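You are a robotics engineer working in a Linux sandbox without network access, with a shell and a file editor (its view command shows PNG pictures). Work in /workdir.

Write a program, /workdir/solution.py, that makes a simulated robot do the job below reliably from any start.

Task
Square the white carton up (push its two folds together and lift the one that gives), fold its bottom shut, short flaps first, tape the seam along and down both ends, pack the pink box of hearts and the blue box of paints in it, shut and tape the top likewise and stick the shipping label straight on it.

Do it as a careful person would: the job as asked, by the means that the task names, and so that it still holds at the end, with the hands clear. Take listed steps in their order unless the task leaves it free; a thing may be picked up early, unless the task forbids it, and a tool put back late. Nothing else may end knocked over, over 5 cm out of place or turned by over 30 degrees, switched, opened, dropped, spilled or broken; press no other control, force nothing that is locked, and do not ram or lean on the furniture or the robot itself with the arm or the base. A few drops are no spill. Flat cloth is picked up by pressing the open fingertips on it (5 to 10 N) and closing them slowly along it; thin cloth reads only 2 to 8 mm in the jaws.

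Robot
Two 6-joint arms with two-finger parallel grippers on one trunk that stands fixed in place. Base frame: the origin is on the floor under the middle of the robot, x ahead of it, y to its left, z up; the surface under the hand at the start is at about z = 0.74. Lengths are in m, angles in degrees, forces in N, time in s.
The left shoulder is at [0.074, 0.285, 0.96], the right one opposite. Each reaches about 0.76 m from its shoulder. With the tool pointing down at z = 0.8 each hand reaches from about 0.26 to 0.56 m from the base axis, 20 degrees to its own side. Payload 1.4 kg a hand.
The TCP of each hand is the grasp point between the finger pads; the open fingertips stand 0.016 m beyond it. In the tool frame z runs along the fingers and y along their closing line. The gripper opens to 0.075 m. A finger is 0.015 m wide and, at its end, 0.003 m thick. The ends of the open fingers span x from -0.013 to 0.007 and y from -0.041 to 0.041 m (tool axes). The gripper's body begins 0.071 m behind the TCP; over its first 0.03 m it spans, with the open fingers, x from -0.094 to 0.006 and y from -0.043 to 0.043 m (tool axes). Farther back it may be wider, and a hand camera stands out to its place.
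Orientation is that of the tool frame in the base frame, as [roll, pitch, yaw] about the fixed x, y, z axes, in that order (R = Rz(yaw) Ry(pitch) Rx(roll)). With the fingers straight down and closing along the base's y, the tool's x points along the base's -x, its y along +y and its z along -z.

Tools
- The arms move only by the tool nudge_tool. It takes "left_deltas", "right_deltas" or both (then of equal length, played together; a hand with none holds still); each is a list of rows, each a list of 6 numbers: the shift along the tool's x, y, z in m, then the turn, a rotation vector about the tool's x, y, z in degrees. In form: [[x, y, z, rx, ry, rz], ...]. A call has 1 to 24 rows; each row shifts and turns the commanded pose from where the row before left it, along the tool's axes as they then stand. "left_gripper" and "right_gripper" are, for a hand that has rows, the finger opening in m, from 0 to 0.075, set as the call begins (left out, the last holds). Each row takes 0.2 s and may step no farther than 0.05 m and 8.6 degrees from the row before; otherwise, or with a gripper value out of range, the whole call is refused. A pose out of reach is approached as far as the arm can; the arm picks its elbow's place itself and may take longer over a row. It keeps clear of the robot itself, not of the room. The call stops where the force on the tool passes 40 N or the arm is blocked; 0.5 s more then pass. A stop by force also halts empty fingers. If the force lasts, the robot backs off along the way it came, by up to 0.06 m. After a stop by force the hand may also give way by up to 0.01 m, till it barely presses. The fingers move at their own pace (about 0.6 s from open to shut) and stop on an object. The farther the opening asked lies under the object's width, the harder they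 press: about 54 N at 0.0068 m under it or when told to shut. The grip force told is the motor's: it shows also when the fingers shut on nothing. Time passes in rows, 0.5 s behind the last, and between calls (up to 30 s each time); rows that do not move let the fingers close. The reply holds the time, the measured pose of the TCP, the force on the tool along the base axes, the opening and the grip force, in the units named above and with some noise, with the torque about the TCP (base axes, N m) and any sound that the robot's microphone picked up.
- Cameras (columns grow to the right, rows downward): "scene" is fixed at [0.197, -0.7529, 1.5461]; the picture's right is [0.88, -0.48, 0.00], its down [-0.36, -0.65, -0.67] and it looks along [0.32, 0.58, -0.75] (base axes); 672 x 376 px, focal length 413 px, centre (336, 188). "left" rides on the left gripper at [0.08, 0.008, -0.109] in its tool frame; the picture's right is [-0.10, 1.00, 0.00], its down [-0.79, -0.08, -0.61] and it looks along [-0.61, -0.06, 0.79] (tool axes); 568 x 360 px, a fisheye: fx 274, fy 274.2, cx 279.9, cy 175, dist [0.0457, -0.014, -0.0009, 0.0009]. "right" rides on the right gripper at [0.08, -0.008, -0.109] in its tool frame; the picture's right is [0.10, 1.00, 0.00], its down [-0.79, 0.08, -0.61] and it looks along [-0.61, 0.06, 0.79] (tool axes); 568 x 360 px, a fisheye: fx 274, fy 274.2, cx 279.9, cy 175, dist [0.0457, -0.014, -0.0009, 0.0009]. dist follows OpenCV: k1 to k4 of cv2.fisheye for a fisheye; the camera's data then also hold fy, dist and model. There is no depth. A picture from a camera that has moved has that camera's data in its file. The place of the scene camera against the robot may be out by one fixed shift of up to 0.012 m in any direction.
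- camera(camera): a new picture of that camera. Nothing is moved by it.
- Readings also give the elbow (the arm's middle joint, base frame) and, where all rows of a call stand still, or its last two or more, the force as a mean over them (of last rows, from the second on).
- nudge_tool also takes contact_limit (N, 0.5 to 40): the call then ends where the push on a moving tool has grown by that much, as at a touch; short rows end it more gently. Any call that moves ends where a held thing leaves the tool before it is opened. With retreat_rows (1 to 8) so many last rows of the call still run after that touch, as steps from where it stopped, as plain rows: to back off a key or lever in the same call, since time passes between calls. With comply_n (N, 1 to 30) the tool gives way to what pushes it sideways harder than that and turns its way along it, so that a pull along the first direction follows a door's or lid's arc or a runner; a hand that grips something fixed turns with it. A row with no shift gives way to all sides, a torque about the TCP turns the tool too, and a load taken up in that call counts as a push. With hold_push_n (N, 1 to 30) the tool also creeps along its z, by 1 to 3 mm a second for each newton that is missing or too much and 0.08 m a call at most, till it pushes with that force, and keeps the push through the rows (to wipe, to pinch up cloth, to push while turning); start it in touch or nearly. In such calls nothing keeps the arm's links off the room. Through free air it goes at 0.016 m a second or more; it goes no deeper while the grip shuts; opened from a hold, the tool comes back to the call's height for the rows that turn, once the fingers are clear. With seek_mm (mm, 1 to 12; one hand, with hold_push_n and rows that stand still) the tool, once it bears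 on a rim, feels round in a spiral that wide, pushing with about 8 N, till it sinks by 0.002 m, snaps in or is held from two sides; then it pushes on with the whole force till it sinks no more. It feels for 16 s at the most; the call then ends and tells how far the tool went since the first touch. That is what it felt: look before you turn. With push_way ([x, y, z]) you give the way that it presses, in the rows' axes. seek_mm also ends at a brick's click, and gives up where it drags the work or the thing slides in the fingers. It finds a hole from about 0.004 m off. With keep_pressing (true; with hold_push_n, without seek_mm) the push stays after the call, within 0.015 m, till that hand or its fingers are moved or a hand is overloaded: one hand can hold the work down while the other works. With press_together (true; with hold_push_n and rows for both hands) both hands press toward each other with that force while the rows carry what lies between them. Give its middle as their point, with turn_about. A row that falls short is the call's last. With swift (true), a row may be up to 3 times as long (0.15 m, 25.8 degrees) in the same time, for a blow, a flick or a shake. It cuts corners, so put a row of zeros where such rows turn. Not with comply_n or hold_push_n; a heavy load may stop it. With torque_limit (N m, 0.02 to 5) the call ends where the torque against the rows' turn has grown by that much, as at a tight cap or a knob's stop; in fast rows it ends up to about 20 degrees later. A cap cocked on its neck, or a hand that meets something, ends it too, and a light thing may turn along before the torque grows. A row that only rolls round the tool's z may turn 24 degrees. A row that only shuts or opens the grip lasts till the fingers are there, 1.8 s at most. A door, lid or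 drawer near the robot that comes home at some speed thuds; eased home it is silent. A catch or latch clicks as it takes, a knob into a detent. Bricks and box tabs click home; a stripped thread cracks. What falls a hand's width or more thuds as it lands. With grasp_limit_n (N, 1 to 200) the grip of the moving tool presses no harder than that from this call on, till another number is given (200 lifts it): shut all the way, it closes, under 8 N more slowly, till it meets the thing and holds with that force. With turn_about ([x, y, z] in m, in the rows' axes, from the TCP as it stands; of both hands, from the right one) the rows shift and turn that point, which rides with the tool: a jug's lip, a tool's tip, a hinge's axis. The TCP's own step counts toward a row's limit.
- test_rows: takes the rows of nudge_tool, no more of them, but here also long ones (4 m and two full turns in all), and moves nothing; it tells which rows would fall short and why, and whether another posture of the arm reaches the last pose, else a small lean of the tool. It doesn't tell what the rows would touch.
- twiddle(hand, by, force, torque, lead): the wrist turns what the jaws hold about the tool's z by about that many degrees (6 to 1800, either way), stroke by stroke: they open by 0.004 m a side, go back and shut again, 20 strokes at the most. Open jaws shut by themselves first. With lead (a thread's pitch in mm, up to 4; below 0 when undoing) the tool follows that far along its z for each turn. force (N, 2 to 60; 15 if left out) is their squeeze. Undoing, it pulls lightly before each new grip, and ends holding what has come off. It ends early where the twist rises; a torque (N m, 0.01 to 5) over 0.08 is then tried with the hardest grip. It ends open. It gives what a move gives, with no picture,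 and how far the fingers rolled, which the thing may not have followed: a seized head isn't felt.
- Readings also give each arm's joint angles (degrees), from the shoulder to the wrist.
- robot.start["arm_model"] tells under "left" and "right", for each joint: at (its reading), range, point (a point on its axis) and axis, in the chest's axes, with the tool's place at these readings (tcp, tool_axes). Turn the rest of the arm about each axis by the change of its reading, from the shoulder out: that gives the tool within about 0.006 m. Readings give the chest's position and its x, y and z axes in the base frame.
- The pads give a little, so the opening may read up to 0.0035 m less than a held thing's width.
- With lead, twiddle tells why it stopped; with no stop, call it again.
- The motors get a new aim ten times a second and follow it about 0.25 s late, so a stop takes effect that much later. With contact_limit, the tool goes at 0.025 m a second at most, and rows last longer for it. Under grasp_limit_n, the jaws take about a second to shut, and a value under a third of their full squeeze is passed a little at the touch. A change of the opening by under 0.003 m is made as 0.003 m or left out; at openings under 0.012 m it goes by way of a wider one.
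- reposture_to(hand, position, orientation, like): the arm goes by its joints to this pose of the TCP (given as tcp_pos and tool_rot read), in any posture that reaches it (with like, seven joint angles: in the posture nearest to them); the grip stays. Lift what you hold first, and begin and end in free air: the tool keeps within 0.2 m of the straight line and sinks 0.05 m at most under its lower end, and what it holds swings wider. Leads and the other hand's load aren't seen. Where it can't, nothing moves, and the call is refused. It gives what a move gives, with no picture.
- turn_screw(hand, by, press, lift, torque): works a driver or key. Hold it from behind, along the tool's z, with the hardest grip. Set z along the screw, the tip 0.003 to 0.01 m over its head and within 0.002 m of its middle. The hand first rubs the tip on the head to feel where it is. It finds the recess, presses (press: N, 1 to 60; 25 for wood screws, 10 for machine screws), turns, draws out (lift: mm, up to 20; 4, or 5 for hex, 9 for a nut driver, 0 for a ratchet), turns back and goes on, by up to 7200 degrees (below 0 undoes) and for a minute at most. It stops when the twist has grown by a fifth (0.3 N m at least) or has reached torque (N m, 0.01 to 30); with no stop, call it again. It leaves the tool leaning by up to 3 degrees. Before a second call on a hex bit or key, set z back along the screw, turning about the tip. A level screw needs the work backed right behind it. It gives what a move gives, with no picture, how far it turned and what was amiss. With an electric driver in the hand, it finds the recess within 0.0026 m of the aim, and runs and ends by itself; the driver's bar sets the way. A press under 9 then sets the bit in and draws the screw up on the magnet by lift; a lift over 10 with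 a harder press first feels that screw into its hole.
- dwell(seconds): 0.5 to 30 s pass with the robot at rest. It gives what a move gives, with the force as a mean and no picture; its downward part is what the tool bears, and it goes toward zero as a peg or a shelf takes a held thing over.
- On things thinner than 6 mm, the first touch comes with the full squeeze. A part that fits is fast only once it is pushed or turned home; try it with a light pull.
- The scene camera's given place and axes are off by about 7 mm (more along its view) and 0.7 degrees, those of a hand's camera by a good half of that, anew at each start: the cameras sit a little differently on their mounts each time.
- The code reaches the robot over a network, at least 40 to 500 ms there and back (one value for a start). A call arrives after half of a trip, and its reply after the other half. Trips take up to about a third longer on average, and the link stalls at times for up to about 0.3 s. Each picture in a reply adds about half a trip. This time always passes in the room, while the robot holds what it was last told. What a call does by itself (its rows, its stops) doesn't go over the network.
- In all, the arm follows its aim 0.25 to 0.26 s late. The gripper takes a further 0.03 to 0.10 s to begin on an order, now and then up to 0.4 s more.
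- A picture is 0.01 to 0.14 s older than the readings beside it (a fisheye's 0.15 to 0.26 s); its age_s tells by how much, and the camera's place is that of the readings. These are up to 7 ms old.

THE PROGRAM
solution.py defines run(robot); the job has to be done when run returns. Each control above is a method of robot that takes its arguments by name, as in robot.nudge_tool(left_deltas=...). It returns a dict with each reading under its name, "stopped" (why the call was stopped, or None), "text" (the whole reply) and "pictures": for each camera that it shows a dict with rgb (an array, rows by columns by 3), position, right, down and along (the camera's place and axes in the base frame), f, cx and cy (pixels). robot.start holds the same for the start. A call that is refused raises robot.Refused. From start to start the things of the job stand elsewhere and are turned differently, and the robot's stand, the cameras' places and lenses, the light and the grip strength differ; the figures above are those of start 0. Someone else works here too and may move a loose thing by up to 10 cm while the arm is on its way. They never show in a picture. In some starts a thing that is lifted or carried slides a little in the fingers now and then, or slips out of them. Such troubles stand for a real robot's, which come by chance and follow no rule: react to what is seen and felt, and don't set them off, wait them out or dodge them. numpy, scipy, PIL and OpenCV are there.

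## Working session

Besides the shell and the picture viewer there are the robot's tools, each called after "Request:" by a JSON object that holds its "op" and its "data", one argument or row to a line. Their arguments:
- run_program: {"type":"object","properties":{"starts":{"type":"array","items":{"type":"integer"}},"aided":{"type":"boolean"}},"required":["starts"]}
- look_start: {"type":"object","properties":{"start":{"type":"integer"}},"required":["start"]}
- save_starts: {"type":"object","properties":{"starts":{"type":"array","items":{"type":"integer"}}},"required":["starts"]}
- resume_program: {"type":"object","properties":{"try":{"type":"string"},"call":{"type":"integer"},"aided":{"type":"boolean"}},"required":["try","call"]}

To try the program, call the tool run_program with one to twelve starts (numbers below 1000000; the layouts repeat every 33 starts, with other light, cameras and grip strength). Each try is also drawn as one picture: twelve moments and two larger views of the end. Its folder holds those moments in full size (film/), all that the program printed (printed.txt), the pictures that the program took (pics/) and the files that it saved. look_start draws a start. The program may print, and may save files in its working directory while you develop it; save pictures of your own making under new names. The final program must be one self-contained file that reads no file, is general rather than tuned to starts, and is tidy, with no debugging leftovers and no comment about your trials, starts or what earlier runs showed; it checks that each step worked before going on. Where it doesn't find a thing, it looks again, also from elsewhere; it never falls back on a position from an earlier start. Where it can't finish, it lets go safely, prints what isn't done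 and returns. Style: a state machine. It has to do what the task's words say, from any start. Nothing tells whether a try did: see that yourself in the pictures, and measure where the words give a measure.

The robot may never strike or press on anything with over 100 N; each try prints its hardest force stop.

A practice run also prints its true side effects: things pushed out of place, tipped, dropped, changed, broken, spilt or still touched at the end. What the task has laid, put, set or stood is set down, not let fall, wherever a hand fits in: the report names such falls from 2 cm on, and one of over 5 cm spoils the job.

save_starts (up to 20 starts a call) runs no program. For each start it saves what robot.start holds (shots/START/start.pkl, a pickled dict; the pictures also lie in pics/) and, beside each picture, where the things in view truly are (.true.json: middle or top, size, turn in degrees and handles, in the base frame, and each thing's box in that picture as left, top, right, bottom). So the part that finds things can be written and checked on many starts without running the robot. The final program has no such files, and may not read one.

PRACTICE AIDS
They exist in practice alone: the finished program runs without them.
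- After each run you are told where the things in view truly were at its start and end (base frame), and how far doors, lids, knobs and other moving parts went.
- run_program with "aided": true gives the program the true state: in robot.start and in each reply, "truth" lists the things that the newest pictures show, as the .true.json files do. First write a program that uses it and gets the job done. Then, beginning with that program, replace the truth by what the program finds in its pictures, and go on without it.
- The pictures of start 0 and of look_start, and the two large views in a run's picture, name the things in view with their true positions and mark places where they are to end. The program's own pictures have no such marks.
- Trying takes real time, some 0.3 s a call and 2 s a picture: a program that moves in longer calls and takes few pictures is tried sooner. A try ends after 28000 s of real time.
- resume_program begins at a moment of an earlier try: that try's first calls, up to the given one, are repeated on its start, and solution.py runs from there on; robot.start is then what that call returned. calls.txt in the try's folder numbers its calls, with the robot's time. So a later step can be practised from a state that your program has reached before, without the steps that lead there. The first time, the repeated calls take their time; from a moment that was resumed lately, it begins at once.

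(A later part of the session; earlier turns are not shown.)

View /workdir/runs/089_start1/film.png

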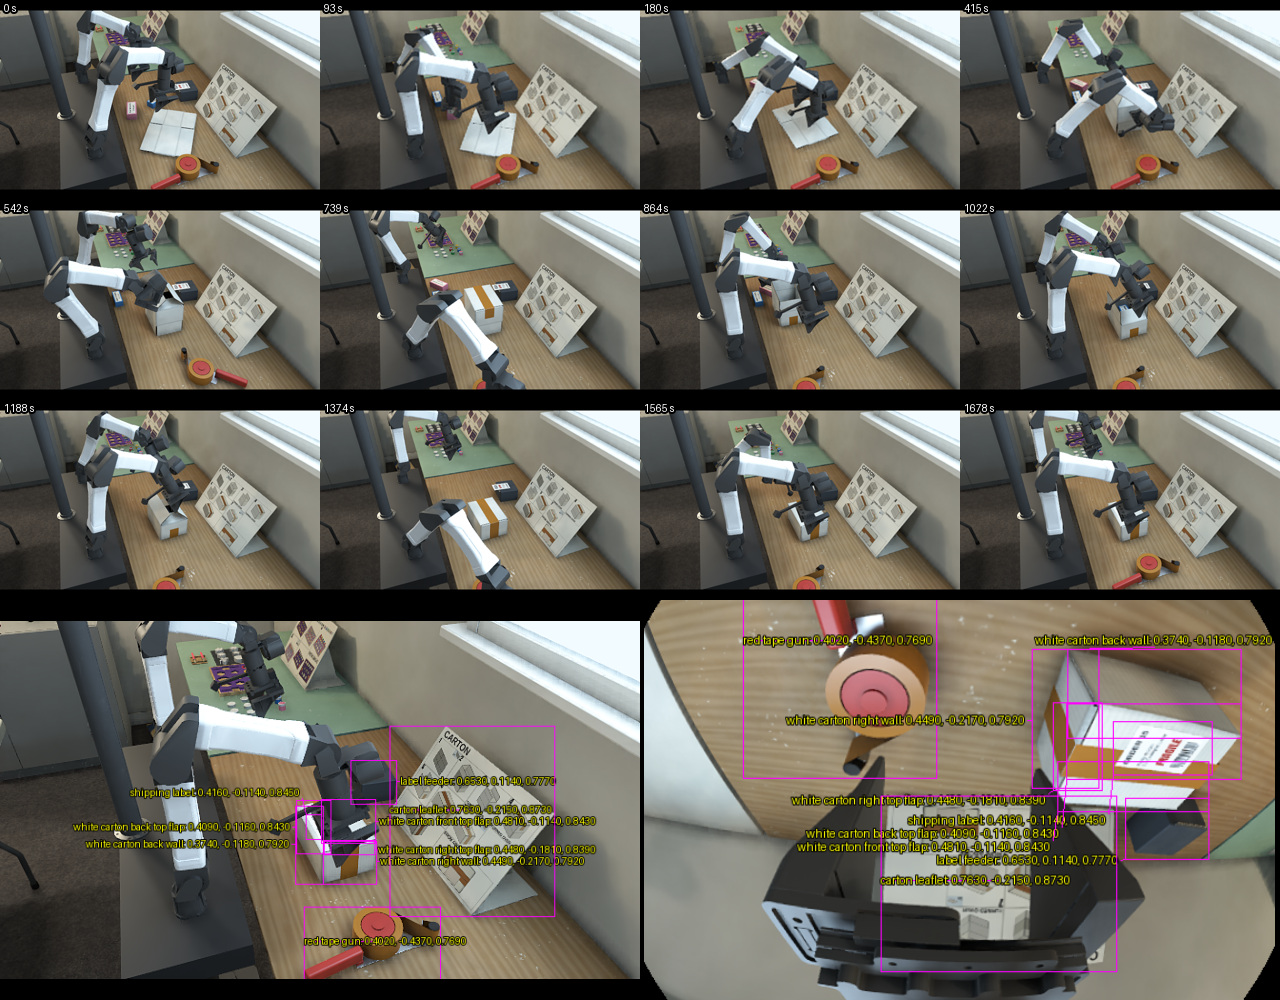

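```bash
cd /workdir && cat src/z_job.py src/b_arms.py
```

```text
# ---------------------------------------------------------------- the job

STEPS = ['carton squared up', 'bottom taped', 'boxes packed', 'top taped', 'label stuck on', 'gun put back']
MOST_TRIES, MOST_VISITS = 5, 24


class Job:
    """The state machine. Each state is a method that does a step, checks it and names the next state."""

    def __init__(self, robot):
        self.rig = Rig(robot)
        self.left, self.right = self.rig.left, self.rig.right
        self.scene = Scene(self.rig)
        self.boxes, self.gun = Boxes(self.scene, 'left'), Gun(self.scene, 'right')
        self.handling, self.folding = Handling(self.scene), Folding(self.scene)
        self.labelling, self.taping = Labelling(self.scene), None
        self.done, self.abandoned = set(), False
        self.strips = Counter()

    def survey(self):
        self.scene.survey()
        return 'clear_work_place'

    def clear_work_place(self):
        keep_out = Block(vec(self.handling.sheet_goal()[0], -0.05, TABLE), vec(0.3, 0.63, 1))
        in_the_way = [name for name in BOXES
                      if keep_out.distance(posed(outline(BOXES[name][0]), self.scene.places[name])).min() < -0.012]
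        if not in_the_way:
            return 'place_sheet'
        self.rig.travel(right=rest('right'))
        self.boxes.shift(max(in_the_way, key=lambda name: self.scene.places[name][1]), keep_out)
        return 'clear_work_place'

    def place_sheet(self):
        if self.handling.sheet_lies_well():
            return 'open_sheet'
        self.handling.slide_sheet(self.handling.sheet_goal())
        return 'place_sheet'

    def open_sheet(self):
        tube = self.handling.lift_fold()
        if tube is None:
            return 'place_sheet'
        self.look_at_tube(tube)
        return 'square_up'

    def look_at_tube(self, expected):
        return self.scene.measure([expected], (0.008, 0.012, 3, 10, 0.1, 0.1, 0.1, 0.1), [self.right])

    def square_up(self):
        corner = self.scene.carton.state[3]
        if corner < 10:
            self.scene.flatten()
            return 'place_sheet'
        if 76 < corner < 104:
            self.done.add('carton squared up')
            return 'stand_up'
        self.look_at_tube(self.handling.over_bend(self.scene.carton))
        return 'square_up'

    def look_at_carton(self, expected, flap_doubt=4, views=None):
        return self.scene.measure([expected], (0.012, 0.012, 5, 8, *[flap_doubt] * 4), [self.left, self.right], views)

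    def look_from_above(self, expected):
        self.folding.hover(expected)
        return self.look_at_carton(expected)

    def stand_up(self):
        goal = self.handling.turning_place()
        if not self.lies_within(goal, 0.045, 12):
            self.look_at_tube(self.handling.shift(self.scene.carton, goal))
            return 'square_up'
        self.look_from_above(self.handling.stand_up(self.scene.carton))
        return 'close_carton'

    def lies_within(self, goal, distance, angle):
        off = self.scene.carton.state[:3] - goal
        return np.abs(off[:2]).max() < distance and abs(off[2]) < angle

    def close_carton(self):
        """Picks the next step at the upper end, by how its flaps stand."""
        carton = self.scene.carton
        goal = self.handling.closing_place(carton.stance)
        if carton.flaps[2:].min() >= 36:
            self.taping = Taping.planned(self.scene)
            ready = self.lies_within(goal, 0.008, 2.5) or self.taping.leeway() > 1.8 and self.lies_within(goal, 0.03, 8)
            return 'take_gun' if ready else 'place_carton'
        if not self.lies_within(goal, 0.018, 6):
            return 'place_carton'
        if carton.flaps[2:].min() >= 14:
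            return 'press_long_flaps'
        return 'fold_long_flaps' if carton.flaps[:2].min() > 40 else 'fold_short_flaps'

    def place_carton(self):
        carton = self.scene.carton
        self.look_from_above(self.handling.shift(carton, self.handling.closing_place(carton.stance)))
        return 'close_carton'

    def fold_short_flaps(self):
        self.folding.short_flaps(self.scene.carton)
        if self.look_at_carton(self.scene.carton.folded(SHORT_IN), 10).flaps[:2].min() < 40:
            raise Setback('a short flap has not stayed folded')
        return 'close_carton'

    def fold_long_flaps(self):
        self.folding.long_flaps(self.scene.carton)
        if self.look_at_carton(self.scene.carton.folded(HALF_IN), 6).flaps[2:].min() < 14:
            raise Setback('a long flap has not stayed folded')
        return 'close_carton'

    def press_long_flaps(self):
        self.folding.press_long_flaps(self.scene.carton)
        if self.look_at_carton(self.scene.carton.folded(ALL_IN), 6).flaps[2:].min() < 36:
            raise Setback('a long flap has not stayed down')
        return 'close_carton'

    def take_gun(self):
        self.rig.travel(left=rest('left'))
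        if not self.gun.lies_handy():
            self.gun.turn_round()
            return 'take_gun'
        self.gun.take(self.taping.slant)
        return 'tape'

    def tape(self):
        self.taping.lay()
        self.gun.put_down()
        return 'check_tape'

    def check_tape(self):
        views = self.scene.views_of_ends()
        carton = self.look_at_carton(self.scene.carton.folded(SHUT), 2, views)
        end = 'bottom' if carton.stance == 'bottom up' else 'top'
        lengths = tape_lengths(carton, views)
        print(f'Tape at the {end}, on the right wall, the seam and the left wall:', lengths.round(3), 'm')
        self.strips[end] += 1
        if (lengths < LEAST_TAPE).any():
            if self.strips[end] == MOST_TRIES:
                return 'give_up'
            return 'close_carton'
        self.done.add(f'{end} taped')
        return 'turn_over' if end == 'bottom' else 'peel_label'

    def turn_over(self):
        goal = self.handling.turning_place()
        if not self.lies_within(goal, 0.022, 6):
            self.look_at_carton(self.handling.shift(self.scene.carton, goal))
            return 'turn_over'
        self.look_from_above(self.handling.turn_over(self.scene.carton))
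        return 'pack'

    def pack(self):
        if len(self.scene.packed) == len(PACKING_ORDER):
            self.done.add('boxes packed')
            self.look_from_above(self.scene.carton)
            return 'close_carton'
        name = PACKING_ORDER[len(self.scene.packed)]
        self.rig.travel(right=rest('right'))
        self.boxes.pack(name)
        if not self.scene.in_carton(name, self.left):
            raise Setback(f'the {name} is not in the carton')
        return 'pack'

    def peel_label(self):
        self.labelling.peel()
        return 'stick_label'

    def stick_label(self):
        self.labelling.lay()
        self.labelling.smooth()
        return 'check_label'

    def check_label(self):
        self.done.add('label stuck on')
        return 'put_gun_back'

    def put_gun_back(self):
        if not self.gun.is_home():
            self.gun.put_back()
            return 'put_gun_back'
        self.done.add('gun put back')
        return 'finish'

    def finish(self):
        self.rig.draw_back()
        self.rig.travel(rest('left'), rest('right'), jaws=dict.fromkeys(SIDES, OPEN))
        return None

    def give_up(self):
        """Leaves the carton as it is and tidies up; if that is what fails, only lets go."""
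        tidying, self.abandoned = self.abandoned or 'label stuck on' in self.done, True
        return 'let_go' if tidying or not self.scene.surveyed else 'recover'

    def let_go(self):
        for action in (self.rig.draw_back, self.boxes.put_down, self.gun.put_down, self.finish):
            with suppress(*TROUBLES):
                action()

    def recover(self):
        """Takes the hands clear, sets down what they hold, and looks how things stand now."""
        self.rig.draw_back()
        for carrier in (self.boxes, self.gun):
            carrier.put_down()
        if not self.scene.surveyed:
            return 'survey'
        self.rig.travel(rest('left'), rest('right'))
        self.scene.take_stock()
        return self.next_step()

    def next_step(self):
        carton, done = self.scene.carton, self.done
        if self.abandoned or 'label stuck on' in done:
            return 'put_gun_back'
        if carton is None:
            return 'clear_work_place'
        if carton.stance == 'lying':
            return 'square_up'
        if carton.stance == 'bottom up' and 'bottom taped' in done:
            return 'turn_over'
        if carton.stance == 'upright' and 'boxes packed' not in done:
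            return 'pack'
        if 'top taped' in done:
            return 'stick_label' if self.left.load else 'peel_label'
        return 'check_tape' if carton.flaps[2:].min() > 75 else 'close_carton'

    def enter(self, state):
        return getattr(self, state)()

    def work(self, state='survey'):
        visits, failures = Counter(), Counter()
        while state:
            visits[state] += 1
            if visits[state] > MOST_VISITS or failures[state] >= MOST_TRIES:
                visits, failures, state = Counter(), Counter(), 'give_up'
            try:
                following = self.enter(state)
                failures[state] = 0
            except TROUBLES as trouble:
                print(f'{state}: {trouble}')
                if isinstance(trouble, Slipped) and trouble.name in GRIPS:
                    self.scene.places[trouble.name] = trouble.point * LEVEL
                failures[state] += 1
                following = 'recover'
            state = following
        missing = [step for step in STEPS if step not in self.done]
        print('Not done: ' + ', '.join(missing) if missing else 'The job is done.')


def run(robot):
    Job(robot).work()


# ---------------------------------------------------------------- arms

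STIFFNESS = np.radians([80, 80, 80, 10, 10, 10])  # N m a degree
FLEX = vec(0.04, 0.04, 0.04, 0.6, 0.6, 0.6)  # degrees a N m that the motors' readings miss
FRICTION = vec(0.3, 0.7, 1.0, 0.9, 0.55, 0.58)  # degrees
TRIM_LIMIT = vec(3, 4.5, 4, 14, 12, 12)
MOST_LEAD = 0.078  # a command much farther ahead of the tool counts as a blocked arm
HAND_WEIGHT, HAND_CENTRE = 9.5, vec(-0.04, 0, -0.11)
ARM_GUARD = 0.01
ELBOW_ROOM = 0.035
SIGHT = vec(-0.37, 0, 0.93)  # the middle of a hand camera's free view, in the tool frame


class Slipped(Setback):
    """What a hand carried has left it, above a known point."""

    def __init__(self, name, point):
        super().__init__(f'the {name} slipped out of the hand')
        self.name, self.point = name, point


@dataclass
class Aim:
    """The tool point `at` is to be at p, with the tool turned R, pushing with `force`.

    Along the direction `soft` the place is left to what the tool touches.
    """
    p: np.ndarray
    R: np.ndarray
    at: np.ndarray = field(default_factory=TIP.copy)
    force: np.ndarray = field(default_factory=ZERO.copy)
    soft: np.ndarray = None

    @property
    def tcp(self):
        return self.p - self.R @ self.at

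    def by(self, shift):
        return replace(self, p=self.p + shift)

    def back(self, distance):
        return self.by(-distance * self.R[:, 2])

    def pushing(self, force, soft=None):
        return replace(self, force=force, soft=soft)


@dataclass
class Load:
    """What a hand carries, in the tool frame."""
    name: str
    weight: float
    centre: np.ndarray
    spheres: np.ndarray


class Arm:
    """One arm: where it truly is, and which commands bring its soft joints to an aim."""

    def __init__(self, name, start):
        self.name, self.side = name, SIDES[name]
        self.offset, self.trim, self.sense = np.zeros((3, 6))
        self.base = ZERO, np.eye(3)
        self.friction = FRICTION.copy()
        self.load = self.aim = None
        self.adrift = False
        self.read(start)
        self.command, self.aim = self.reading, self.here()
        picture, (p, R) = start['pictures'][name], self.reading
        self.given_mount = R.T @ (picture['position'] - p), R.T @ camera_axes(picture)
        self.mount = self.given_mount

    def read(self, reply):
        turned = Rotation.from_euler('xyz', reply[self.name + '_tool_rot'], degrees=True)
        self.reading = np.array(reply[self.name + '_tcp_pos']), turned.as_matrix()
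        self.gap = reply[self.name + '_finger_gap']
        self.locate()

    def locate(self):
        self.q = self.true_angles(inverse(self.side, *self.reading)[0])
        self.p, self.R = self.pose(self.q)

    def pose(self, q):
        p, R = forward(self.side, q)
        return self.base[0] + p @ self.base[1].T, self.base[1] @ R

    def solve(self, aim):
        return inverse(self.side, (aim.tcp - self.base[0]) @ self.base[1], self.base[1].T @ aim.R)

    def true_angles(self, read):
        q = read + self.offset
        return q - FLEX * (self.hand_torque(q) + self.work_torque(q, self.aim))

    def torque(self, q, at, force):
        p, R = forward(self.side, q)
        return force @ jacobian(self.side, q, p + R @ at)[:3]

    def hand_torque(self, q):
        return self.torque(q, HAND_CENTRE, HAND_WEIGHT * Z)

    def work_torque(self, q, aim):
        carrying = self.torque(q, self.load.centre, self.load.weight * Z) if self.load else 0
        return carrying + (self.torque(q, aim.at, aim.force) if aim else 0)

    def point(self, at=TIP):
        return self.p + self.R @ at

    def faces(self, point):
        return unit((point - self.point(self.mount[0])) @ self.R) @ SIGHT > cos(48)

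    def leaning(self, p, lean, bearing=0):
        """Fingers down at p, their closing line across a bearing, leant away from the shoulder for reach."""
        return turn(np.cross(unit((p - shoulder(self.side)) * LEVEL), Z), lean) @ tool(bearing, 0)

    def eased(self, aim):
        """The aim leant away from the shoulder just as far as the arm's reach needs."""
        axis = np.cross(unit((aim.p - shoulder(self.side)) * LEVEL), Z)
        aims = [replace(aim, R=turn(axis, lean) @ aim.R) for lean in range(0, 45, 2)]
        return next((each for each in aims if self.margin(each) > 6), aims[-1])

    def here(self, at=TIP):
        return Aim(self.point(at), self.R, at)

    def posture(self, q):
        return Aim(*self.pose(q), ZERO)

    def angles(self, aim):
        return self.solve(aim)[0]

    def margin(self, *aims):
        """How many degrees the joints stay inside their range at these aims."""
        least = []
        for aim in aims:
            q, margin = self.solve(aim)
            least.append(min(margin + 4, (q - self.offset - LOWER).min(), (UPPER + self.offset - q).min()))
        return min(least)

    def hand(self, gap=None):
        hand = hand_spheres(self.gap if gap is None else gap)
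        return np.vstack([hand, self.load.spheres]) if self.load else hand

    def spheres(self, q=None, gap=None):
        return placed(arm_spheres(self.side, self.q if q is None else q, self.hand(gap)), *self.base)
< truncated lines 398-415 >
...rce * share)

    def motor_angles(self, q, aim, allowance=0.0):
        """The command under which the arm bears its load and an aim's push at the true angles q."""
        work = self.work_torque(q, aim)
        lead = work / STIFFNESS + allowance
        lead *= MOST_LEAD / max(norm(forward(self.side, q + lead)[0] - forward(self.side, q)[0]), MOST_LEAD)
        q = q - self.offset + FLEX * (work + self.hand_torque(q)) + lead
        return np.clip(q, LOWER + 1 + vec(0, 0, 15, 0, 0, 0), UPPER - 1)

    def commands(self, aims):
        """Joint commands for a way, with an allowance for sag and for friction."""
        resting, self.sense = self.q, np.zeros(6)
        commands = [inverse(self.side, *self.command)[0]]
        for aim in aims:
            q, margin = self.solve(aim)
            if margin < -4:
                raise Setback(f'the {self.name} hand cannot reach {aim.p.round(2)}')
            moves = np.abs(q - resting) > 0.12
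            self.sense, resting = np.where(moves, np.sign(q - resting), self.sense), np.where(moves, q, resting)
            commands.append(self.motor_angles(q, aim, self.trim + self.friction * self.sense))
        return commands


def stride(a, b, step, angle):
    """How many rows it takes from pose a to pose b."""
    return max(1, int(np.ceil(max(norm(b[0] - a[0]) / step, norm(turn_between(a[1], b[1])) / angle))))


class Rig:
    """Both arms and the cameras."""

    def __init__(self, robot):
        self.robot = robot
        self.arms = {name: Arm(name, robot.start) for name in SIDES}
        self.left, self.right = self.arms.values()
        self.scene_pose = None
        self.obstacles = {'table': Block(vec(0.7, 0, TABLE - 0.1), vec(1.2, 3, 0.2))}
        self.heard = ''
        self.random = np.random.default_rng(0)

    def other(self, arm):
        return self.left if arm is self.right else self.right

    def call(self, control, **arguments):
        try:
            reply = getattr(self.robot, control)(**arguments)
        except self.robot.Refused as refusal:
            raise Setback(f'{control} was refused: {refusal}')
        for arm in self.arms.values():
            arm.read(reply)
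        self.heard += ''.join(line for line in reply['text'].splitlines() if line.startswith('heard'))
        return reply

    def send(self, poses, jaws, **options):
        """Plays commanded poses as rows; tells why they were stopped, if they were."""
        for first in range(0, len(next(iter(poses.values()))), 24):
            arguments = {name + '_gripper': float(np.clip(gap, 0, OPEN)) for name, gap in jaws.items()}
            for name, way in poses.items():
                way = [self.arms[name].command] + way[first:first + 24]
                arguments[name + '_deltas'] = [[*map(float, R.T @ (p2 - p)), *map(float, turn_between(R, R2))]
                                               for (p, R), (p2, R2) in zip(way, way[1:])]
            reply = self.call('nudge_tool', **arguments, **options)
            short = [arm for name, arm in self.arms.items() if f'{name} hand out of reach' in reply['text']]
            for name, way in poses.items():
                self.arms[name].command = way[first:first + 24][-1]
            for arm in self.arms.values() if reply['stopped'] else short:
                arm.command, arm.adrift = arm.reading, arm.adrift or not reply['stopped']
            if reply['stopped'] or short:
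                return reply['stopped'] or 'a hand fell short of its way'
        return None

    def way_points(self, legs, step, angle, by_joints):
        """Aims at even steps along the legs, equally many for each hand."""
        points = {name: [] for name in legs}
        last = {name: self.arms[name].yielded(self.arms[name].aim) for name in legs}
        for k in range(max(map(len, legs.values()))):
            goal = {name: self.arms[name].yielded(way[min(k, len(way) - 1)], 0.002) for name, way in legs.items()}
            count = max(stride((last[name].tcp, last[name].R), (aim.tcp, aim.R), step, angle)
                        for name, aim in goal.items())
            for name, aim in goal.items():
                points[name] += [self.arms[name].between(last[name], aim, (i + 1) / count, by_joints)
                                 for i in range(count)]
            last = goal
        return points

    def poses(self, points, still):
        commands = {name: self.arms[name].commands(aims) for name, aims in points.items()}
        poses = {name: [] for name in points}
        for k in range(len(next(iter(points.values())))):
            count = max(stride(forward(SIDES[name], way[k]), forward(SIDES[name], way[k + 1]), 0.044, 7.8)
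                        for name, way in commands.items())
            count = max(count, *(int(np.abs(way[k + 1] - way[k]).max() / 10) + 1 for way in commands.values()))
            for name, way in commands.items():
                poses[name] += zip(*forward(SIDES[name], np.linspace(way[k], way[k + 1], count + 1)[1:]))
        return {name: way + way[-1:] * still for name, way in poses.items()}

    def move(self, left=None, right=None, times=1, gain=0.7, step=0.03, angle=6, still=2, free=False,
             by_joints=False, jaws=None, retries=2):
        """Takes each hand through its aims, then trims its commands by `gain` of what is missing.

        A free move starts untrimmed. `times` repeats the last aim.
        """
        legs = {name: way if isinstance(way, list) else [way] for name, way in zip(SIDES, (left, right)) if way}
        arms = [self.arms[name] for name in legs]
        for _ in range(times):
            points = self.way_points(legs, step, angle, by_joints)
            before = {arm.name: arm.q for arm in arms}
            for arm in arms:
                arm.trim = arm.trim * (not free)
            poses = self.poses(points, still)
            for arm in arms:
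                legs[arm.name] = legs[arm.name][-1:]
                arm.aim = legs[arm.name][0]
            stopped = self.send(poses, jaws or {})
            if stopped:
                return self.after_stop(stopped, retries, gain=gain, step=step, jaws=jaws)
            for arm in arms:
                missing = arm.angles(arm.yielded(arm.aim)) - arm.q
                if not free:
                    arm.trim = np.clip(arm.trim + gain * missing, -TRIM_LIMIT, TRIM_LIMIT)
                elif still >= 3 and not arm.load:
                    lag = np.clip(missing * arm.sense, -0.6, 0.6) * (np.abs(arm.q - before[arm.name]) > 1.5)
                    arm.friction = np.clip(arm.friction + 0.25 * lag, 0.4 * FRICTION, 1.8 * FRICTION)

    def after_stop(self, reason, retries, **options):
        """A stop drops both hands' commands. Card that springs out of empty jaws, or a command that has run too far
        ahead, is no reason to end a move."""
        goals = {name: arm.aim for name, arm in self.arms.items()}
        for arm in self.arms.values():
            arm.aim = arm.here(arm.aim.at)
            if arm.load and 'held thing' in reason and f'{arm.name} hand' in reason:
                arm.load, lost = None, arm.load
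                raise Slipped(lost.name, arm.point(lost.centre))
            if 'blocked' in reason and f'{arm.name} hand' in reason:
                arm.trim, retries = 0.3 * arm.trim, retries - 1
        if retries > 0 and ('held thing' in reason or 'blocked' in reason):
            return self.move(**goals, **options, retries=retries - 1)
        for arm in self.arms.values():
            arm.trim = np.zeros(6)
        raise Setback(reason)

    def grip(self, limit=200, **gaps):
        stopped = self.send({name: [self.arms[name].command] for name in gaps}, gaps, grasp_limit_n=limit)
        if stopped:
            self.after_stop(stopped, 0)

    def draw_back(self):
        """Draws both hands back from whatever they may touch; empty jaws let go first."""
        for arm in self.arms.values():
            arm.aim, arm.trim = arm.here(), np.zeros(6)
            if arm.adrift:
                self.anchor(arm)
        self.move(self.left.aim, self.right.aim, free=True, still=4,
                  jaws={name: 0.026 for name, arm in self.arms.items() if not arm.load and arm.gap < 0.024})
        for arm in self.arms.values():
            if not arm.load and self.room(arm.spheres()) < 0:
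                self.step_clear(arm, [arm.aim.back(back) for back in (0.03, 0.06)])
        for arm in 3 * list(self.arms.values()):
            if self.clearance(arm, arm.q) < ELBOW_ROOM:
                self.step_clear(arm, [arm.here().back(back).by(vec(*shift, up)) for back, up, *shift in
                                      product((0, 0.03), (0.01, 0.04), (-0.015, 0, 0.015), (-0.015, 0, 0.015))])

    def step_clear(self, arm, aims):
        """Takes a hand to that one of some near aims which leaves it the most room, as far as it gets."""
        aims = [aim for aim in aims if arm.margin(aim) > 2]
        if aims:
            room = self.clearance(arm, np.array([arm.angles(aim) for aim in aims]))
            with suppress(Setback):
                self.move(**{arm.name: aims[np.argmax(room)]}, free=True)
            if arm.adrift:
                self.anchor(arm)

    def anchor(self, arm):
        """Makes the commanded pose known again after a row fell short."""
        p, R = arm.reading
        self.call('reposture_to', hand=arm.name, position=p.tolist(),
                  orientation=Rotation.from_matrix(R).as_euler('xyz', degrees=True).tolist())
        arm.command, arm.adrift, arm.aim = (p, R), False, arm.here()

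    def room(self, spheres, ignore=()):
        """How far an arm's spheres, from the forearm on, are from the robot's body and from the obstacles."""
        lower = spheres[..., 6:, :]
        blocks = ROBOT_BODY + [block for name, block in self.obstacles.items() if name not in ignore]
        return np.min([(block.distance(lower[..., :3]) - lower[..., 3]).min(-1) for block in blocks], 0)

    def clearance(self, arm, q, ignore=(), other_q=None):
        apart = sphere_gap(arm.as_read(q), self.other(arm).as_read(other_q)) - ARM_GUARD
        return np.minimum(apart, self.room(arm.spheres(q), ignore))

    def route(self, arm, goal, ignore):
        """Postures that lead round the obstacles to the goal, and how far the way cuts into them."""
        def judge(vias):
            ends = np.broadcast_to([arm.q, goal], (len(vias), 2, 6))
            corners = np.concatenate([ends[:, :1], vias, ends[:, 1:]], 1)
            way = np.linspace(corners[:, :-1], corners[:, 1:], 8, endpoint=False, axis=2).reshape(len(vias), -1, 6)
            gaps, tcp = self.clearance(arm, way, ignore), forward(arm.side, way)[0]
            wanted = np.minimum(ELBOW_ROOM, (at_ends + 0.25 * norm(tcp[:, :, None] - end_points)).min(-1) - 0.004)
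            lack = np.maximum(wanted - gaps, 0).max(1)
            return lack, lack * 100 + np.abs(np.diff(corners, axis=1)).max(2).sum(1) / 400

        at_ends = self.clearance(arm, np.array([arm.q, goal]), ignore)
        end_points = forward(arm.side, np.array([arm.q, goal]))[0]
        best, spread = np.linspace(arm.q, goal, 4)[1:3], np.full((2, 6), 22.0)
        lack = judge(best[None])[0][0]
        if lack == 0:
            return [], 0
        for _ in range(7):
            noise = self.random.normal(size=(60, 2, 6)) + self.random.normal(size=(60, 1, 6))
            vias = np.clip(best + 0.7 * spread * noise, LOWER + vec(90, 45, 35, 10, 15, 10), UPPER - 10)
            vias[0] = best
            lacks, costs = judge(vias)
            elite = np.argsort(costs)[:8]
            best, lack, spread = vias[elite[0]], lacks[elite[0]], 0.5 * spread + 0.5 * vias[elite].std(0)
        return [arm.posture(q) for q in best], lack

    def travel(self, left=None, right=None, jaws=None, ignore=()):
        """Takes the hands through free air, round the known things and each other."""
        goals = {name: aim for name, aim in zip(SIDES, (left, right)) if aim}
        options = dict(free=True, by_joints=True, step=0.045, angle=8, still=3)
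        for name in goals:
            if self.arms[name].adrift:
                self.anchor(self.arms[name])
        ends = {name: self.arms[name].angles(aim) for name, aim in goals.items()}
        if len(goals) == 2:
            ways = [np.linspace(arm.q, ends[name], 16) for name, arm in self.arms.items()]
            gaps = np.minimum(self.clearance(self.left, ways[0], ignore, ways[1]),
                              self.clearance(self.right, ways[1], ignore, ways[0]))
            if gaps.min() >= min(ELBOW_ROOM, gaps[0], gaps[-1]) - 0.002:
                return self.move(**goals, jaws=jaws, **options)

        def blocked(name):
            arm = self.arms[name]
            return -sphere_gap(arm.as_read(ends[name]), self.other(arm).as_read())

        for name in sorted(goals, key=blocked):
            arm = self.arms[name]
            vias, lack = self.route(arm, ends[name], ignore)
            if lack > ELBOW_ROOM:
                raise Setback(f'the {name} hand has no free way')
            self.move(**{name: vias + [goals[name]]}, jaws={name: jaws[name]} if name in (jaws or {}) else None,
                      **options)

    def vantage(self, arm, point, views, way=None):
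        """A free posture from which a hand's camera sees a point: along a way, or from another side than the views."""
        q = self.random.uniform(LOWER + vec(75, 50, 30, 12, 20, 12), UPPER - vec(100, 40, 35, 12, 20, 12), (40000, 6))
        p, R = arm.pose(q)
        sight = point - p - R @ arm.mount[0]
        ray = unit(sight)
        cost = (6 * norm(np.einsum('ni,nij->nj', ray, R) - SIGHT) + 8 * np.abs(norm(sight) - 0.34)
                + 2 * (np.abs(ray[:, 2] + 0.72) if way is None else 2 * norm(ray - way)) + np.abs(q - arm.q).max(1) / 200)
        for view in views:
            cost += 0.8 * np.exp(-4 * norm(ray - unit(point - view.position)) ** 2)
        best = np.argsort(cost)[:300]
        room = self.clearance(arm, q[best])
        return arm.posture(q[best[np.argmin(cost[best] + 100 * np.maximum(0.05 - room, 0))]])

    def look(self, camera):
        picture = self.robot.camera(camera=camera)['pictures'][camera]
        view = View(camera, picture, np.vstack([arm.spheres() for arm in self.arms.values()]))
        if camera in self.arms:
            arm = self.arms[camera]
            R = view.axes @ arm.given_mount[1].T
            view.read = inverse(arm.side, view.position - R @ arm.given_mount[0], R)[0]
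        self.place(view)
        return view

    def place(self, view):
        """Gives a view its calibrated pose."""
        if view.camera in self.arms:
            arm = self.arms[view.camera]
            view.q = arm.true_angles(view.read)
            p, R = arm.pose(view.q)
            view.position, view.axes = p + R @ arm.mount[0], R @ arm.mount[1]
        elif self.scene_pose:
            view.position, view.axes = self.scene_pose
```

```bash
cd /workdir && cat src/a_geometry.py src/i_opening.py
```

```text
"""Square up, fold, tape, pack and label a carton with a two-armed robot.

The program is a state machine (class Job). Lengths are in m, angles in degrees, forces in N,
all in the robot's base frame unless a name says otherwise.
"""
from collections import Counter
from contextlib import suppress
from dataclasses import dataclass, field, replace
from functools import partial
from itertools import combinations, product

import cv2
import numpy as np
from scipy.spatial.transform import Rotation


class Setback(Exception):
    """A step did not give the result that it should."""


TROUBLES = Setback, ValueError, IndexError, cv2.error  # the last three come of pictures that show too little


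# ---------------------------------------------------------------- geometry

X, Y, Z = np.eye(3)
ZERO = np.zeros(3)
LEVEL = X + Y
TABLE = 0.74


def vec(*values):
    return np.array(values, float)


def norm(v):
    return np.linalg.norm(v, axis=-1)


def unit(v):
    return v / np.maximum(norm(v), 1e-12)[..., None]


def sin(angle):
    return np.sin(np.radians(angle))


def cos(angle):
    return np.cos(np.radians(angle))


def wrap(angle, period=360):
    return (angle + period / 2) % period - period / 2


def heading(angle):
    return vec(cos(angle), sin(angle), 0)


def azimuth(v):
    return np.degrees(np.arctan2(v[1], v[0]))


def at_height(p, z):
    return vec(p[0], p[1], z)


def turn(axis, angle=1.0):
    """The rotation by the rotation vector axis * angle."""
    return Rotation.from_rotvec(axis * angle, degrees=True).as_matrix()


def turn_between(a, b):
    """The rotation vector from orientation a to b, in a's axes."""
    return Rotation.from_matrix(a.T @ b).as_rotvec(degrees=True)


def frame(z, x):
    z = unit(z)
    x = unit(x - z * (x @ z))
    return np.column_stack([x, np.cross(z, x), z])


def tool(bearing, tilt, roll=0.0):
    """A hand whose fingers point down, raised by tilt toward bearing and rolled about themselves."""
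    return turn(Z, bearing) @ turn(Y, 180 - tilt) @ turn(Z, roll)


@dataclass
class Block:
    """An upright box: its middle, its size and the bearing of its first side."""
    middle: np.ndarray
    size: np.ndarray
    bearing: float = 0.0

    def distance(self, points):
        local = np.abs((points - self.middle) @ turn(Z, self.bearing)) - self.size / 2
        return norm(np.maximum(local, 0)) + np.minimum(local.max(-1), 0)

    def corners(self):
        signs = np.array(list(product((-0.5, 0.5), repeat=3)))
        return self.middle + (signs * self.size) @ turn(Z, self.bearing).T


def cheapest(plans, failure):
    """The plan with the least cost, which is its first item, without that cost."""
    best = min(plans, key=lambda plan: plan[0], default=[np.inf])
    if not np.isfinite(best[0]):
        raise Setback(failure)
    return best[1:]


def refine(cost, start, low, high, random):
    """The values between two bounds that cost least, sought by ever narrower random trials, and their cost."""
    best, spread = start, (high - low) / 6
    for _ in range(14):
        trials = np.vstack([best, np.clip(best + spread * random.normal(size=(40, len(start))), low, high)])
        costs = [cost(trial) for trial in trials]
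        elite = trials[np.argsort(costs)[:7]]
        best, spread = elite[0], 0.65 * spread + 0.35 * elite.std(0)
    return best, min(costs)


def beads(start, end, radius, count):
    """A row of spheres (x, y, z, radius)."""
    return np.c_[np.linspace(start, end, count), np.full(count, radius)]


def placed(spheres, p, R):
    """Spheres given in the frame (p, R), in the base frame; p and R may be stacks."""
    middles = spheres[..., :3] @ np.swapaxes(R, -1, -2) + p[..., None, :]
    return np.concatenate([middles, np.broadcast_to(spheres[..., 3:], middles[..., :1].shape)], -1)


# ---------------------------------------------------------------- kinematics

SIDES = {'left': 1, 'right': -1}
LOWER = vec(-148, -88, 2, -88, 2, -118)
UPPER = vec(173, 118, 175, 88, 178, 118)
UPPER_ARM, FOREARM, ELBOW_STEP, WRIST_LINK = 0.264, 0.245, 0.06, 0.074
WRIST_TO_TCP = vec(0.044, 0, 0.1663)
TIP = vec(-0.003, 0, 0.016)
OPEN = 0.075
ROBOT_BODY = [Block(vec(-0.05, 0, 0.45), vec(0.4, 0.9, 0.8)), Block(vec(-0.045, 0, 1.3), vec(0.14, 0.14, 1)),
              *(Block(vec(0.06, 0.3 * side, 0.8), vec(0.19, 0.2, 0.3)) for side in SIDES.values())]


def shoulder(side):
    return vec(0.06, 0.3 * side, 0.96)


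def linkage(side, q):
    """Joint points, joint axes, TCP and tool orientation for joint angles q (or a stack of them)."""
    q1, q2, q3, q4, q5, q6 = np.moveaxis(np.asarray(q, float)[..., None], -2, 0)
    out = cos(q1) * X - side * sin(q1) * Y
    across, up = np.cross(Z, out), np.broadcast_to(Z, out.shape)

    def pitched(angle):
        return cos(angle) * out - sin(angle) * up, sin(angle) * out + cos(angle) * up

    fore, fore_up = pitched(q2 + q3 - 90)
    link, link_up = pitched(q2 + q3 + q4 - 90)
    yaw, roll = side * (q5 - 90), -side * q6
    z, y = cos(yaw) * link + sin(yaw) * across, cos(yaw) * across - sin(yaw) * link
    R = np.stack([sin(roll) * y - cos(roll) * link_up, cos(roll) * y + sin(roll) * link_up, z], -1)
    base = shoulder(side) + 0.02 * out
    elbow = base + UPPER_ARM * pitched(q2)[1]
    knuckle = elbow + FOREARM * fore + ELBOW_STEP * fore_up
    wrist = knuckle + WRIST_LINK * link
    points = np.stack([base - 0.02 * out, base, elbow, knuckle, wrist, wrist], -2)
    axes = np.stack([-side * up, across, across, across, side * link_up, -side * z], -2)
    return points, axes, wrist + R @ WRIST_TO_TCP, R


def forward(side, q):
    return linkage(side, q)[2:]


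def inverse(side, p, R):
    """Joint angles for a TCP pose, and how many degrees they are inside their range (below 0: outside)."""
    wrist = p - R @ WRIST_TO_TCP - shoulder(side)
    bearing = azimuth(wrist)
    out, across = heading(bearing), heading(bearing + 90)
    x, y, z = R.T
    pitch = wrap(np.degrees(np.arctan2(-z[2], z @ out)) - 90) + 90
    yaw = np.degrees(np.arcsin(np.clip(z @ across, -1, 1)))
    roll = np.degrees(np.arctan2(x @ across, y @ across))
    ahead, above = wrist @ out - 0.02 - WRIST_LINK * cos(pitch), wrist[2] + WRIST_LINK * sin(pitch)
    span, fore = np.hypot(ahead, above), np.hypot(FOREARM, ELBOW_STEP)
    bend = np.arccos(np.clip((span ** 2 - UPPER_ARM ** 2 - fore ** 2) / (2 * UPPER_ARM * fore), -1, 1))
    q2 = np.degrees(np.arctan2(ahead, above) - np.arctan2(fore * np.sin(bend), UPPER_ARM + fore * np.cos(bend)))
    q3 = np.degrees(bend + np.arctan2(ELBOW_STEP, FOREARM))
    q = vec(-side * bearing, q2, q3, pitch - q2 - q3 + 90, 90 + side * yaw, -side * roll)
    return q, min((q - LOWER).min(), (UPPER - q).min(), 500 * (UPPER_ARM + fore - span))


def jacobian(side, q, point):
    """Shift of a point on the hand and turn of the hand, for a radian of each joint."""
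    points, axes = linkage(side, q)[:2]
    return np.vstack([np.cross(axes, point - points).T, axes.T])


def hand_spheres(gap):
    parts = [beads((-0.044, 0, -0.11), (-0.044, 0, -0.17), 0.036, 3),
             beads((-0.004, -0.036, -0.074), (-0.004, 0.036, -0.074), 0.015, 4),
             beads((0.01, 0, -0.125), (0.07, 0, -0.12), 0.008, 4), [(0.087, 0, -0.118, 0.02)]]
    for sign in (1, -1):
        y = sign * gap / 2
        parts += [beads((0, y + sign * 0.002, 0.010), (0, y + sign * 0.005, -0.026), 0.008, 5),
                  beads((-0.001, y + sign * 0.008, -0.041), (-0.001, y + sign * 0.012, -0.057), 0.013, 2),
                  beads((-0.012, y + sign * 0.003, -0.002), (-0.065, y + sign * 0.008, -0.06), 0.008, 7),
                  beads((-0.016, y + sign * 0.007, -0.03), (-0.03, y + sign * 0.01, -0.056), 0.013, 3),
                  beads((-0.016, sign * 0.026, -0.09), (-0.076, sign * 0.026, -0.086), 0.021, 3)]
    return np.vstack(parts)


def arm_spheres(side, q, hand):
    """Spheres that cover an arm, with those of the hand given in the tool frame."""
    points, axes, p, R = linkage(side, q)
    _, base, elbow, knuckle, wrist, _ = np.moveaxis(points, -2, 0)
    back, fore = side * axes[..., 4, :], unit(knuckle - elbow)
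    up = np.cross(fore, axes[..., 2, :])
    links = [(base, elbow, 0.04, 6), (elbow + 0.055 * fore + 0.072 * up, knuckle + 0.012 * up, 0.055, 6),
             (knuckle + 0.03 * back, wrist + 0.065 * back, 0.037, 3), (wrist, wrist, 0.037, 1)]
    parts = []
    for start, end, radius, count in links:
        middles = np.linspace(start, end, count, axis=-2)
        parts.append(np.concatenate([middles, np.full_like(middles[..., :1], radius)], -1))
    return np.concatenate(parts + [placed(hand, p, R)], -2)


def sphere_gap(a, b):
    """The least gap between two sets of spheres; either may be a stack."""
    square = ((a[..., :3] ** 2).sum(-1)[..., :, None] + (b[..., :3] ** 2).sum(-1)[..., None, :]
              - 2 * a[..., :3] @ np.swapaxes(b[..., :3], -1, -2))
    return (np.sqrt(np.maximum(square, 0)) - a[..., :, None, 3] - b[..., None, :, 3]).min((-1, -2))


# ---------------------------------------------------------------- opening and moving the carton

SHEET_PRESS = 7
FRONT_CORNER = vec(-0.013, 0, 0.016)  # of the fingertips
SPAN = WIDTH + CARD / 2
LYING_CLAMP = (50, 15, -15)


def in_step(*poses):
    """Ways for both hands, from poses of both."""
    return {name: [pose[name] for pose in poses] for name in SIDES}


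def clamp(middle, u, dip, splay, roll, out=0.0, force=0.0):
    """Both shut hands point at the end walls, splayed toward a direction that dips below the horizontal."""
    aims, toward = {}, cos(dip) * np.cross(Z, u) - sin(dip) * Z
    for name, side in SIDES.items():
        inward = side * u
        R = frame(cos(splay) * inward + sin(splay) * toward, toward) @ turn(Z, -side * roll)
        aims[name] = Aim(middle - (HALF_LENGTH + out) * inward, R, force=force * (inward + 0.05 * Z))
    return aims


class Handling:
    """Slides, opens, stands up and turns over the carton."""

    def __init__(self, scene):
        self.scene, self.rig = scene, scene.rig
        self.left, self.right = self.rig.left, self.rig.right

    def depth_of_work(self, size, y, best):
        """How far ahead a footprint lies clear of the feeder, as near to the best depth as may be."""
        def cost(x):
            room = self.scene.room(posed(outline(size), vec(x, y, -90)), ('sheet', 'carton', 'gun', *BOXES)).min()
            return abs(x - best) + 5 * max(0.012 - room, 0)

        return min(np.arange(0.34, 0.48, 0.005), key=cost)

    def sheet_goal(self):
        return vec(self.depth_of_work(vec(0.46, SHEET[1]), -0.02, max(0.43, self.scene.front + 0.11)), -0.075, -90)

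    def sheet_lies_well(self):
        off = self.scene.places['sheet'] - self.sheet_goal()
        return -0.03 < off[0] < 0.01 and abs(off[1]) < 0.025 and abs(wrap(off[2])) < 6

    def closing_place(self, stance):
        """Where both arms can fold and tape; nearer the robot, that is farther to the right."""
        x = self.depth_of_work(vec(0.22, 0.16), -0.09, max(0.445, self.scene.front + 0.085))
        return vec(x, 0.75 * (x - 0.45) - (0.1 if stance == 'upright' else 0.066), 90 * (x - 0.45) - 88.5)

    def turning_place(self):
        return vec(self.depth_of_work(vec(0.22, 0.26), 0, max(0.43, self.scene.front + 0.11)), 0, -90)

    def packing_place(self):
        return vec(max(0.38, self.scene.front + 0.065), 0.02, -90)

    def presses(self, arm, points):
        """Fingertips on the sheet at these points, as upright as the arm's reach allows, or None."""
        for lean in (5, 11, 17, 22):
            aims = [Aim(point, arm.leaning(point, lean)) for point in points]
            if arm.margin(*aims, aims[0].by(0.03 * Z)) > 8 and min(p[0] for p in points) > self.scene.front + 0.02:
                return aims
        return None

    def stroke(self, start, end):
        """Ways for the hands that take the sheet from one place to another; one hand cannot turn it."""
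        places = np.linspace(start, end, 4)

        def way(arm, offset):
            return self.presses(arm, [at_height(place, TABLE + 0.009) + turn(Z, place[2] - start[2]) @ offset
                                      for place in places])

        across = 0.09 * heading(90 - (end[2] - start[2]) / 2)
        ways = {name: way(arm, arm.side * across) for name, arm in self.rig.arms.items()}
        if all(ways.values()):
            return ways
        for lead, (name, arm) in product((0, 0.04, 0.08), self.rig.arms.items()) if end[2] == start[2] else ():
            aims = way(arm, lead * unit((end - start) * LEVEL))
            if aims:
                return {name: aims}
        return None

    def next_stroke(self, goal):
        start = self.scene.places['sheet']
        points = outline(SHEET)

        def cost(end):
            way = np.array([posed(points, place) for place in np.linspace(start, end, 7)])
            room = self.scene.room(way, ['sheet']).min(1)
            return (abs(wrap(end[2] - goal[2])) / 100 + norm((end - goal)[:2])
                    + 30 * np.maximum(min(0.012, room[0]) - room, 0).max())

        turning = np.clip(wrap(goal[2] - start[2]), -45, 45)
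        ends = [vec(goal[0] + dx, goal[1] + dy, start[2] + share * turning) for dx, dy, share in
                product(np.arange(-0.06, 0.07, 0.03), np.arange(-0.12, 0.07, 0.03), (1, 0.5, 0))]
        for end in sorted(ends, key=cost):
            ways = self.stroke(start, end)
            if ways:
                return ways, end
        raise Setback('the flat carton is out of reach')

    def slide_sheet(self, goal):
        rig, start = self.rig, self.scene.places['sheet']
        ways, end = self.next_stroke(goal)
        rig.travel(**{name: ways[name][0].by(0.03 * Z) if name in ways else rest(name) for name in SIDES},
                   jaws=dict.fromkeys(SIDES, 0))
        if not self.scene.still_at('sheet', start, 0.015, rig.arms.values()):
            return
        rig.move(**{name: way[0].by(0.01 * Z) for name, way in ways.items()})
        rig.move(**{name: way[0].pushing(-SHEET_PRESS * Z) for name, way in ways.items()}, gain=0)
        rig.move(**{name: [aim.pushing(2 * unit(aim.p - way[0].p) - SHEET_PRESS * Z, Z) for aim in way[1:]]
                    for name, way in ways.items()}, times=3, step=0.015)
        rig.move(**{name: rig.arms[name].here().by(0.06 * Z) for name in ways}, free=True)
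        self.scene.note('sheet', end)
        self.scene.find('sheet', rig.arms.values())

    def stop(self, carton, tilt, out):
        """The left fingertips on the table beside the left fold."""
        return Aim(at_height(carton.at(-HALF_LENGTH - out), TABLE + 0.002), tool(carton.state[2], tilt, -90))

    def set_down(self, **aims):
        """Sets fingertips straight down on the table; gives where they stand."""
        self.rig.move(**{name: aim.by(0.007 * Z) for name, aim in aims.items()}, times=2)
        self.rig.move(**aims, gain=0)
        self.rig.move(**{name: aim.pushing(-3 * Z) for name, aim in aims.items()}, gain=0)
        return [self.rig.arms[name].here(aim.at) for name, aim in aims.items()]

    def lift_fold(self):
        """Pushes the two folds together and lifts the right one. Gives the tube, or None if the sheet has moved."""
        rig, tilt = self.rig, 22
        for _ in range(3):
            place = self.scene.places['sheet']
            tube = Carton('lying', np.r_[place - (WIDTH / 2) * heading(place[2]), 25, ALL_UP])
            u, stop = tube.u, self.stop(tube, 38, 0.007)
            poke = Aim(at_height(tube.at(HALF_LENGTH + WIDTH + 0.012), TABLE + 0.02 * sin(tilt)),
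                       tool(place[2] + 180, tilt), FRONT_CORNER)
            rig.travel(stop.by(0.04 * Z), poke.by(0.04 * Z), jaws={'left': 0, 'right': 0.06})
            if self.scene.still_at('sheet', place, 0.004, rig.arms.values()):
                break
            if not self.sheet_lies_well():
                return None
        else:
            raise Setback('the flat carton does not keep still')
        stop, poke = self.set_down(left=stop, right=poke)
        rig.move(right=poke.by(0.001 * Z), gain=0)
        rig.move(stop.pushing(-3 * Z), poke.by(0.001 * Z - 0.02 * u).pushing(-2 * u), gain=0.3, step=0.01)
        rig.move(stop.pushing(5 * u - 3 * Z), self.right.aim.pushing(-8 * u, u), gain=0.3, times=2)
        hinge = self.right.point(FRONT_CORNER) - SPAN * u
        self.scene.forget('sheet')
        self.scene.note_carton(tube)
        for angle, push in ((3, 10), (5, 14), (7, 18), (11, 19), (18, 17), (28, 12), (42, 7), (58, 4), (76, 2.5)):
            outward, onward = cos(angle) * u + sin(angle) * Z, cos(angle) * Z - sin(angle) * u
            rig.move(stop.pushing(max(push * cos(angle) - 2, 0) * u - 3 * Z),
                     Aim(hinge + SPAN * outward, poke.R, poke.at, 0.7 * onward - push * outward, outward),
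                     gain=0.4, step=0.012, angle=3)
        rig.move(stop, [replace(poke, p=hinge + radius * (cos(angle) * u + sin(angle) * Z))
                        for angle, radius in ((58, SPAN), (40, SPAN + 0.01), (32, SPAN + 0.05))], free=True)
        rig.move(left=stop.by(0.03 * Z - 0.02 * u), free=True)
        return tube

    def over_bend(self, tube):
        """Leans the tube over so far that it springs back square. The right jaws straddle its upper corner."""
        rig, u, start = self.rig, tube.u, tube.state[3]
        hinge, gap, tilt = at_height(tube.at(HALF_LENGTH - CARD / 2), TABLE + CARD / 2), 0.05, 30

        def corner(angle, out=0.0, press=0.0):
            behind = gap * (cos(tilt) + sin(tilt) * cos(max(angle, 60)) / sin(max(angle, 60)))
            p = hinge + SPAN * (cos(angle) * u + sin(angle) * Z) + (CARD / 2 + out - behind) * u
            return Aim(p + (0.006 * (press == 0) + out) * Z, tool(tube.state[2] + 180, tilt, 90), TIP + gap / 2 * Y,
                       -press * Z)

        stop = self.stop(tube, 50, 0.006)
        rig.travel(stop.by(0.04 * Z - 0.02 * u), corner(start, 0.035), jaws={'left': 0, 'right': gap})
        stop = self.set_down(left=stop)[0].pushing(-3 * Z)
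        rig.move(right=corner(start, 0.008))
        for angles in np.array_split(np.linspace(start, 108, 12), 3):
            rig.move(right=[corner(angle) for angle in angles], gain=0.5, step=0.015)
        rig.move(right=corner(110, press=3), gain=0.3)
        rig.move(left=[stop.pushing(ZERO).by(0.006 * Z - 0.012 * u), stop.pushing(ZERO).by(0.03 * Z - 0.12 * u)],
                 free=True)
        for angle in (120, 130, 137):
            rig.move(right=corner(angle, press=3), gain=0.4, step=0.012)
        rig.move(right=[corner(angle) for angle in (125, 110, 95, 80)] + [corner(76, 0.04)], free=True, step=0.02)
        return replace(tube, state=np.r_[tube.state[:3], 84, ALL_UP])

    def tumble(self, carton, grasp, poses, goal, height, lift):
        """Lifts the carton by its end walls, turns it through poses of the clamp, and sets it down as the goal."""
        rig, landing, u = self.rig, at_height(goal.state, height), goal.u

        def way(out):
            return [clamp(at_height(grasp + share * (landing - grasp), height + lift),
                          unit(carton.u + share * (u - carton.u)), *pose, out, 7)
                    for share, pose in zip(np.linspace(0, 1, len(poses)), poses)]

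        if min(rig.arms[name].margin(*aims) for name, aims in in_step(*way(0)).items()) < -3:
            raise Setback('the carton is out of reach')
        rig.travel(**clamp(grasp + 0.01 * Z, carton.u, *poses[0] + 10 * Y, 0.025), jaws=dict.fromkeys(SIDES, 0))
        rig.move(**clamp(grasp, carton.u, *poses[0], 0.01), times=2)
        for force in (3, 7):
            rig.move(**clamp(grasp, carton.u, *poses[0], 0, force), gain=0)
        out = norm(self.left.point() - self.right.point()) / 2 - HALF_LENGTH
        if abs(out) > 0.012:
            raise Setback('the carton is not between the hands')
        self.scene.carton_to_be, clamps = goal, way(out)
        rig.move(**clamps[0], gain=0, step=0.015)
        for first in range(1, len(clamps), 5):
            rig.move(**in_step(*clamps[first:first + 5]), gain=0, step=0.015)
        for up in (0.012, -0.008):
            rig.move(**clamp(landing + up * Z, u, *poses[-1], out, 7), gain=0, step=0.015)
        rig.move(**clamp(landing, u, *poses[-1], 0.01), free=True)
        rig.move(**in_step(clamp(landing, u, *poses[-1], 0.03), clamp(landing + 0.03 * Z, u, *poses[-1] + 12 * Y, 0.05)),
                 free=True)
        self.scene.carton_to_be = carton
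        self.scene.note_carton(goal)
        return goal

    def stand_up(self, tube):
        """Stands the lying tube on its top flaps, which point away from the robot."""
        place = self.closing_place('bottom up')
        if place[0] > self.turning_place()[0] + 0.02:
            place = self.turning_place() - 0.04 * Y
        return self.tumble(tube, at_height(tube.at(HALF_WIDTH * cos(tube.state[3])), TABLE + HALF_WIDTH),
                           np.linspace(LYING_CLAMP, (65, 15, 61), 11), Carton('bottom up', np.r_[place, tube.state[3:]]),
                           TABLE + SHEET[1] / 2 + 0.002, 0.033)

    def turn_over(self, carton):
        return self.tumble(carton, carton.at(0, 0, -0.07), np.linspace((37, 15, 10), (70, 15, 153), 21),
                           Carton('upright', np.r_[self.packing_place(), 90, ALL_UP]), TABLE + 0.073, 0.082)

    def shift(self, carton, place):
        lying = carton.stance == 'lying'
        grasp = carton.at(0, 0, -HALF_WIDTH if lying else -0.03)
        return self.tumble(carton, grasp, np.full((2, 3), LYING_CLAMP if lying else (65, 15, 95)),
                           replace(carton, state=np.r_[place, carton.state[3:]]), grasp[2], 0.014)
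```

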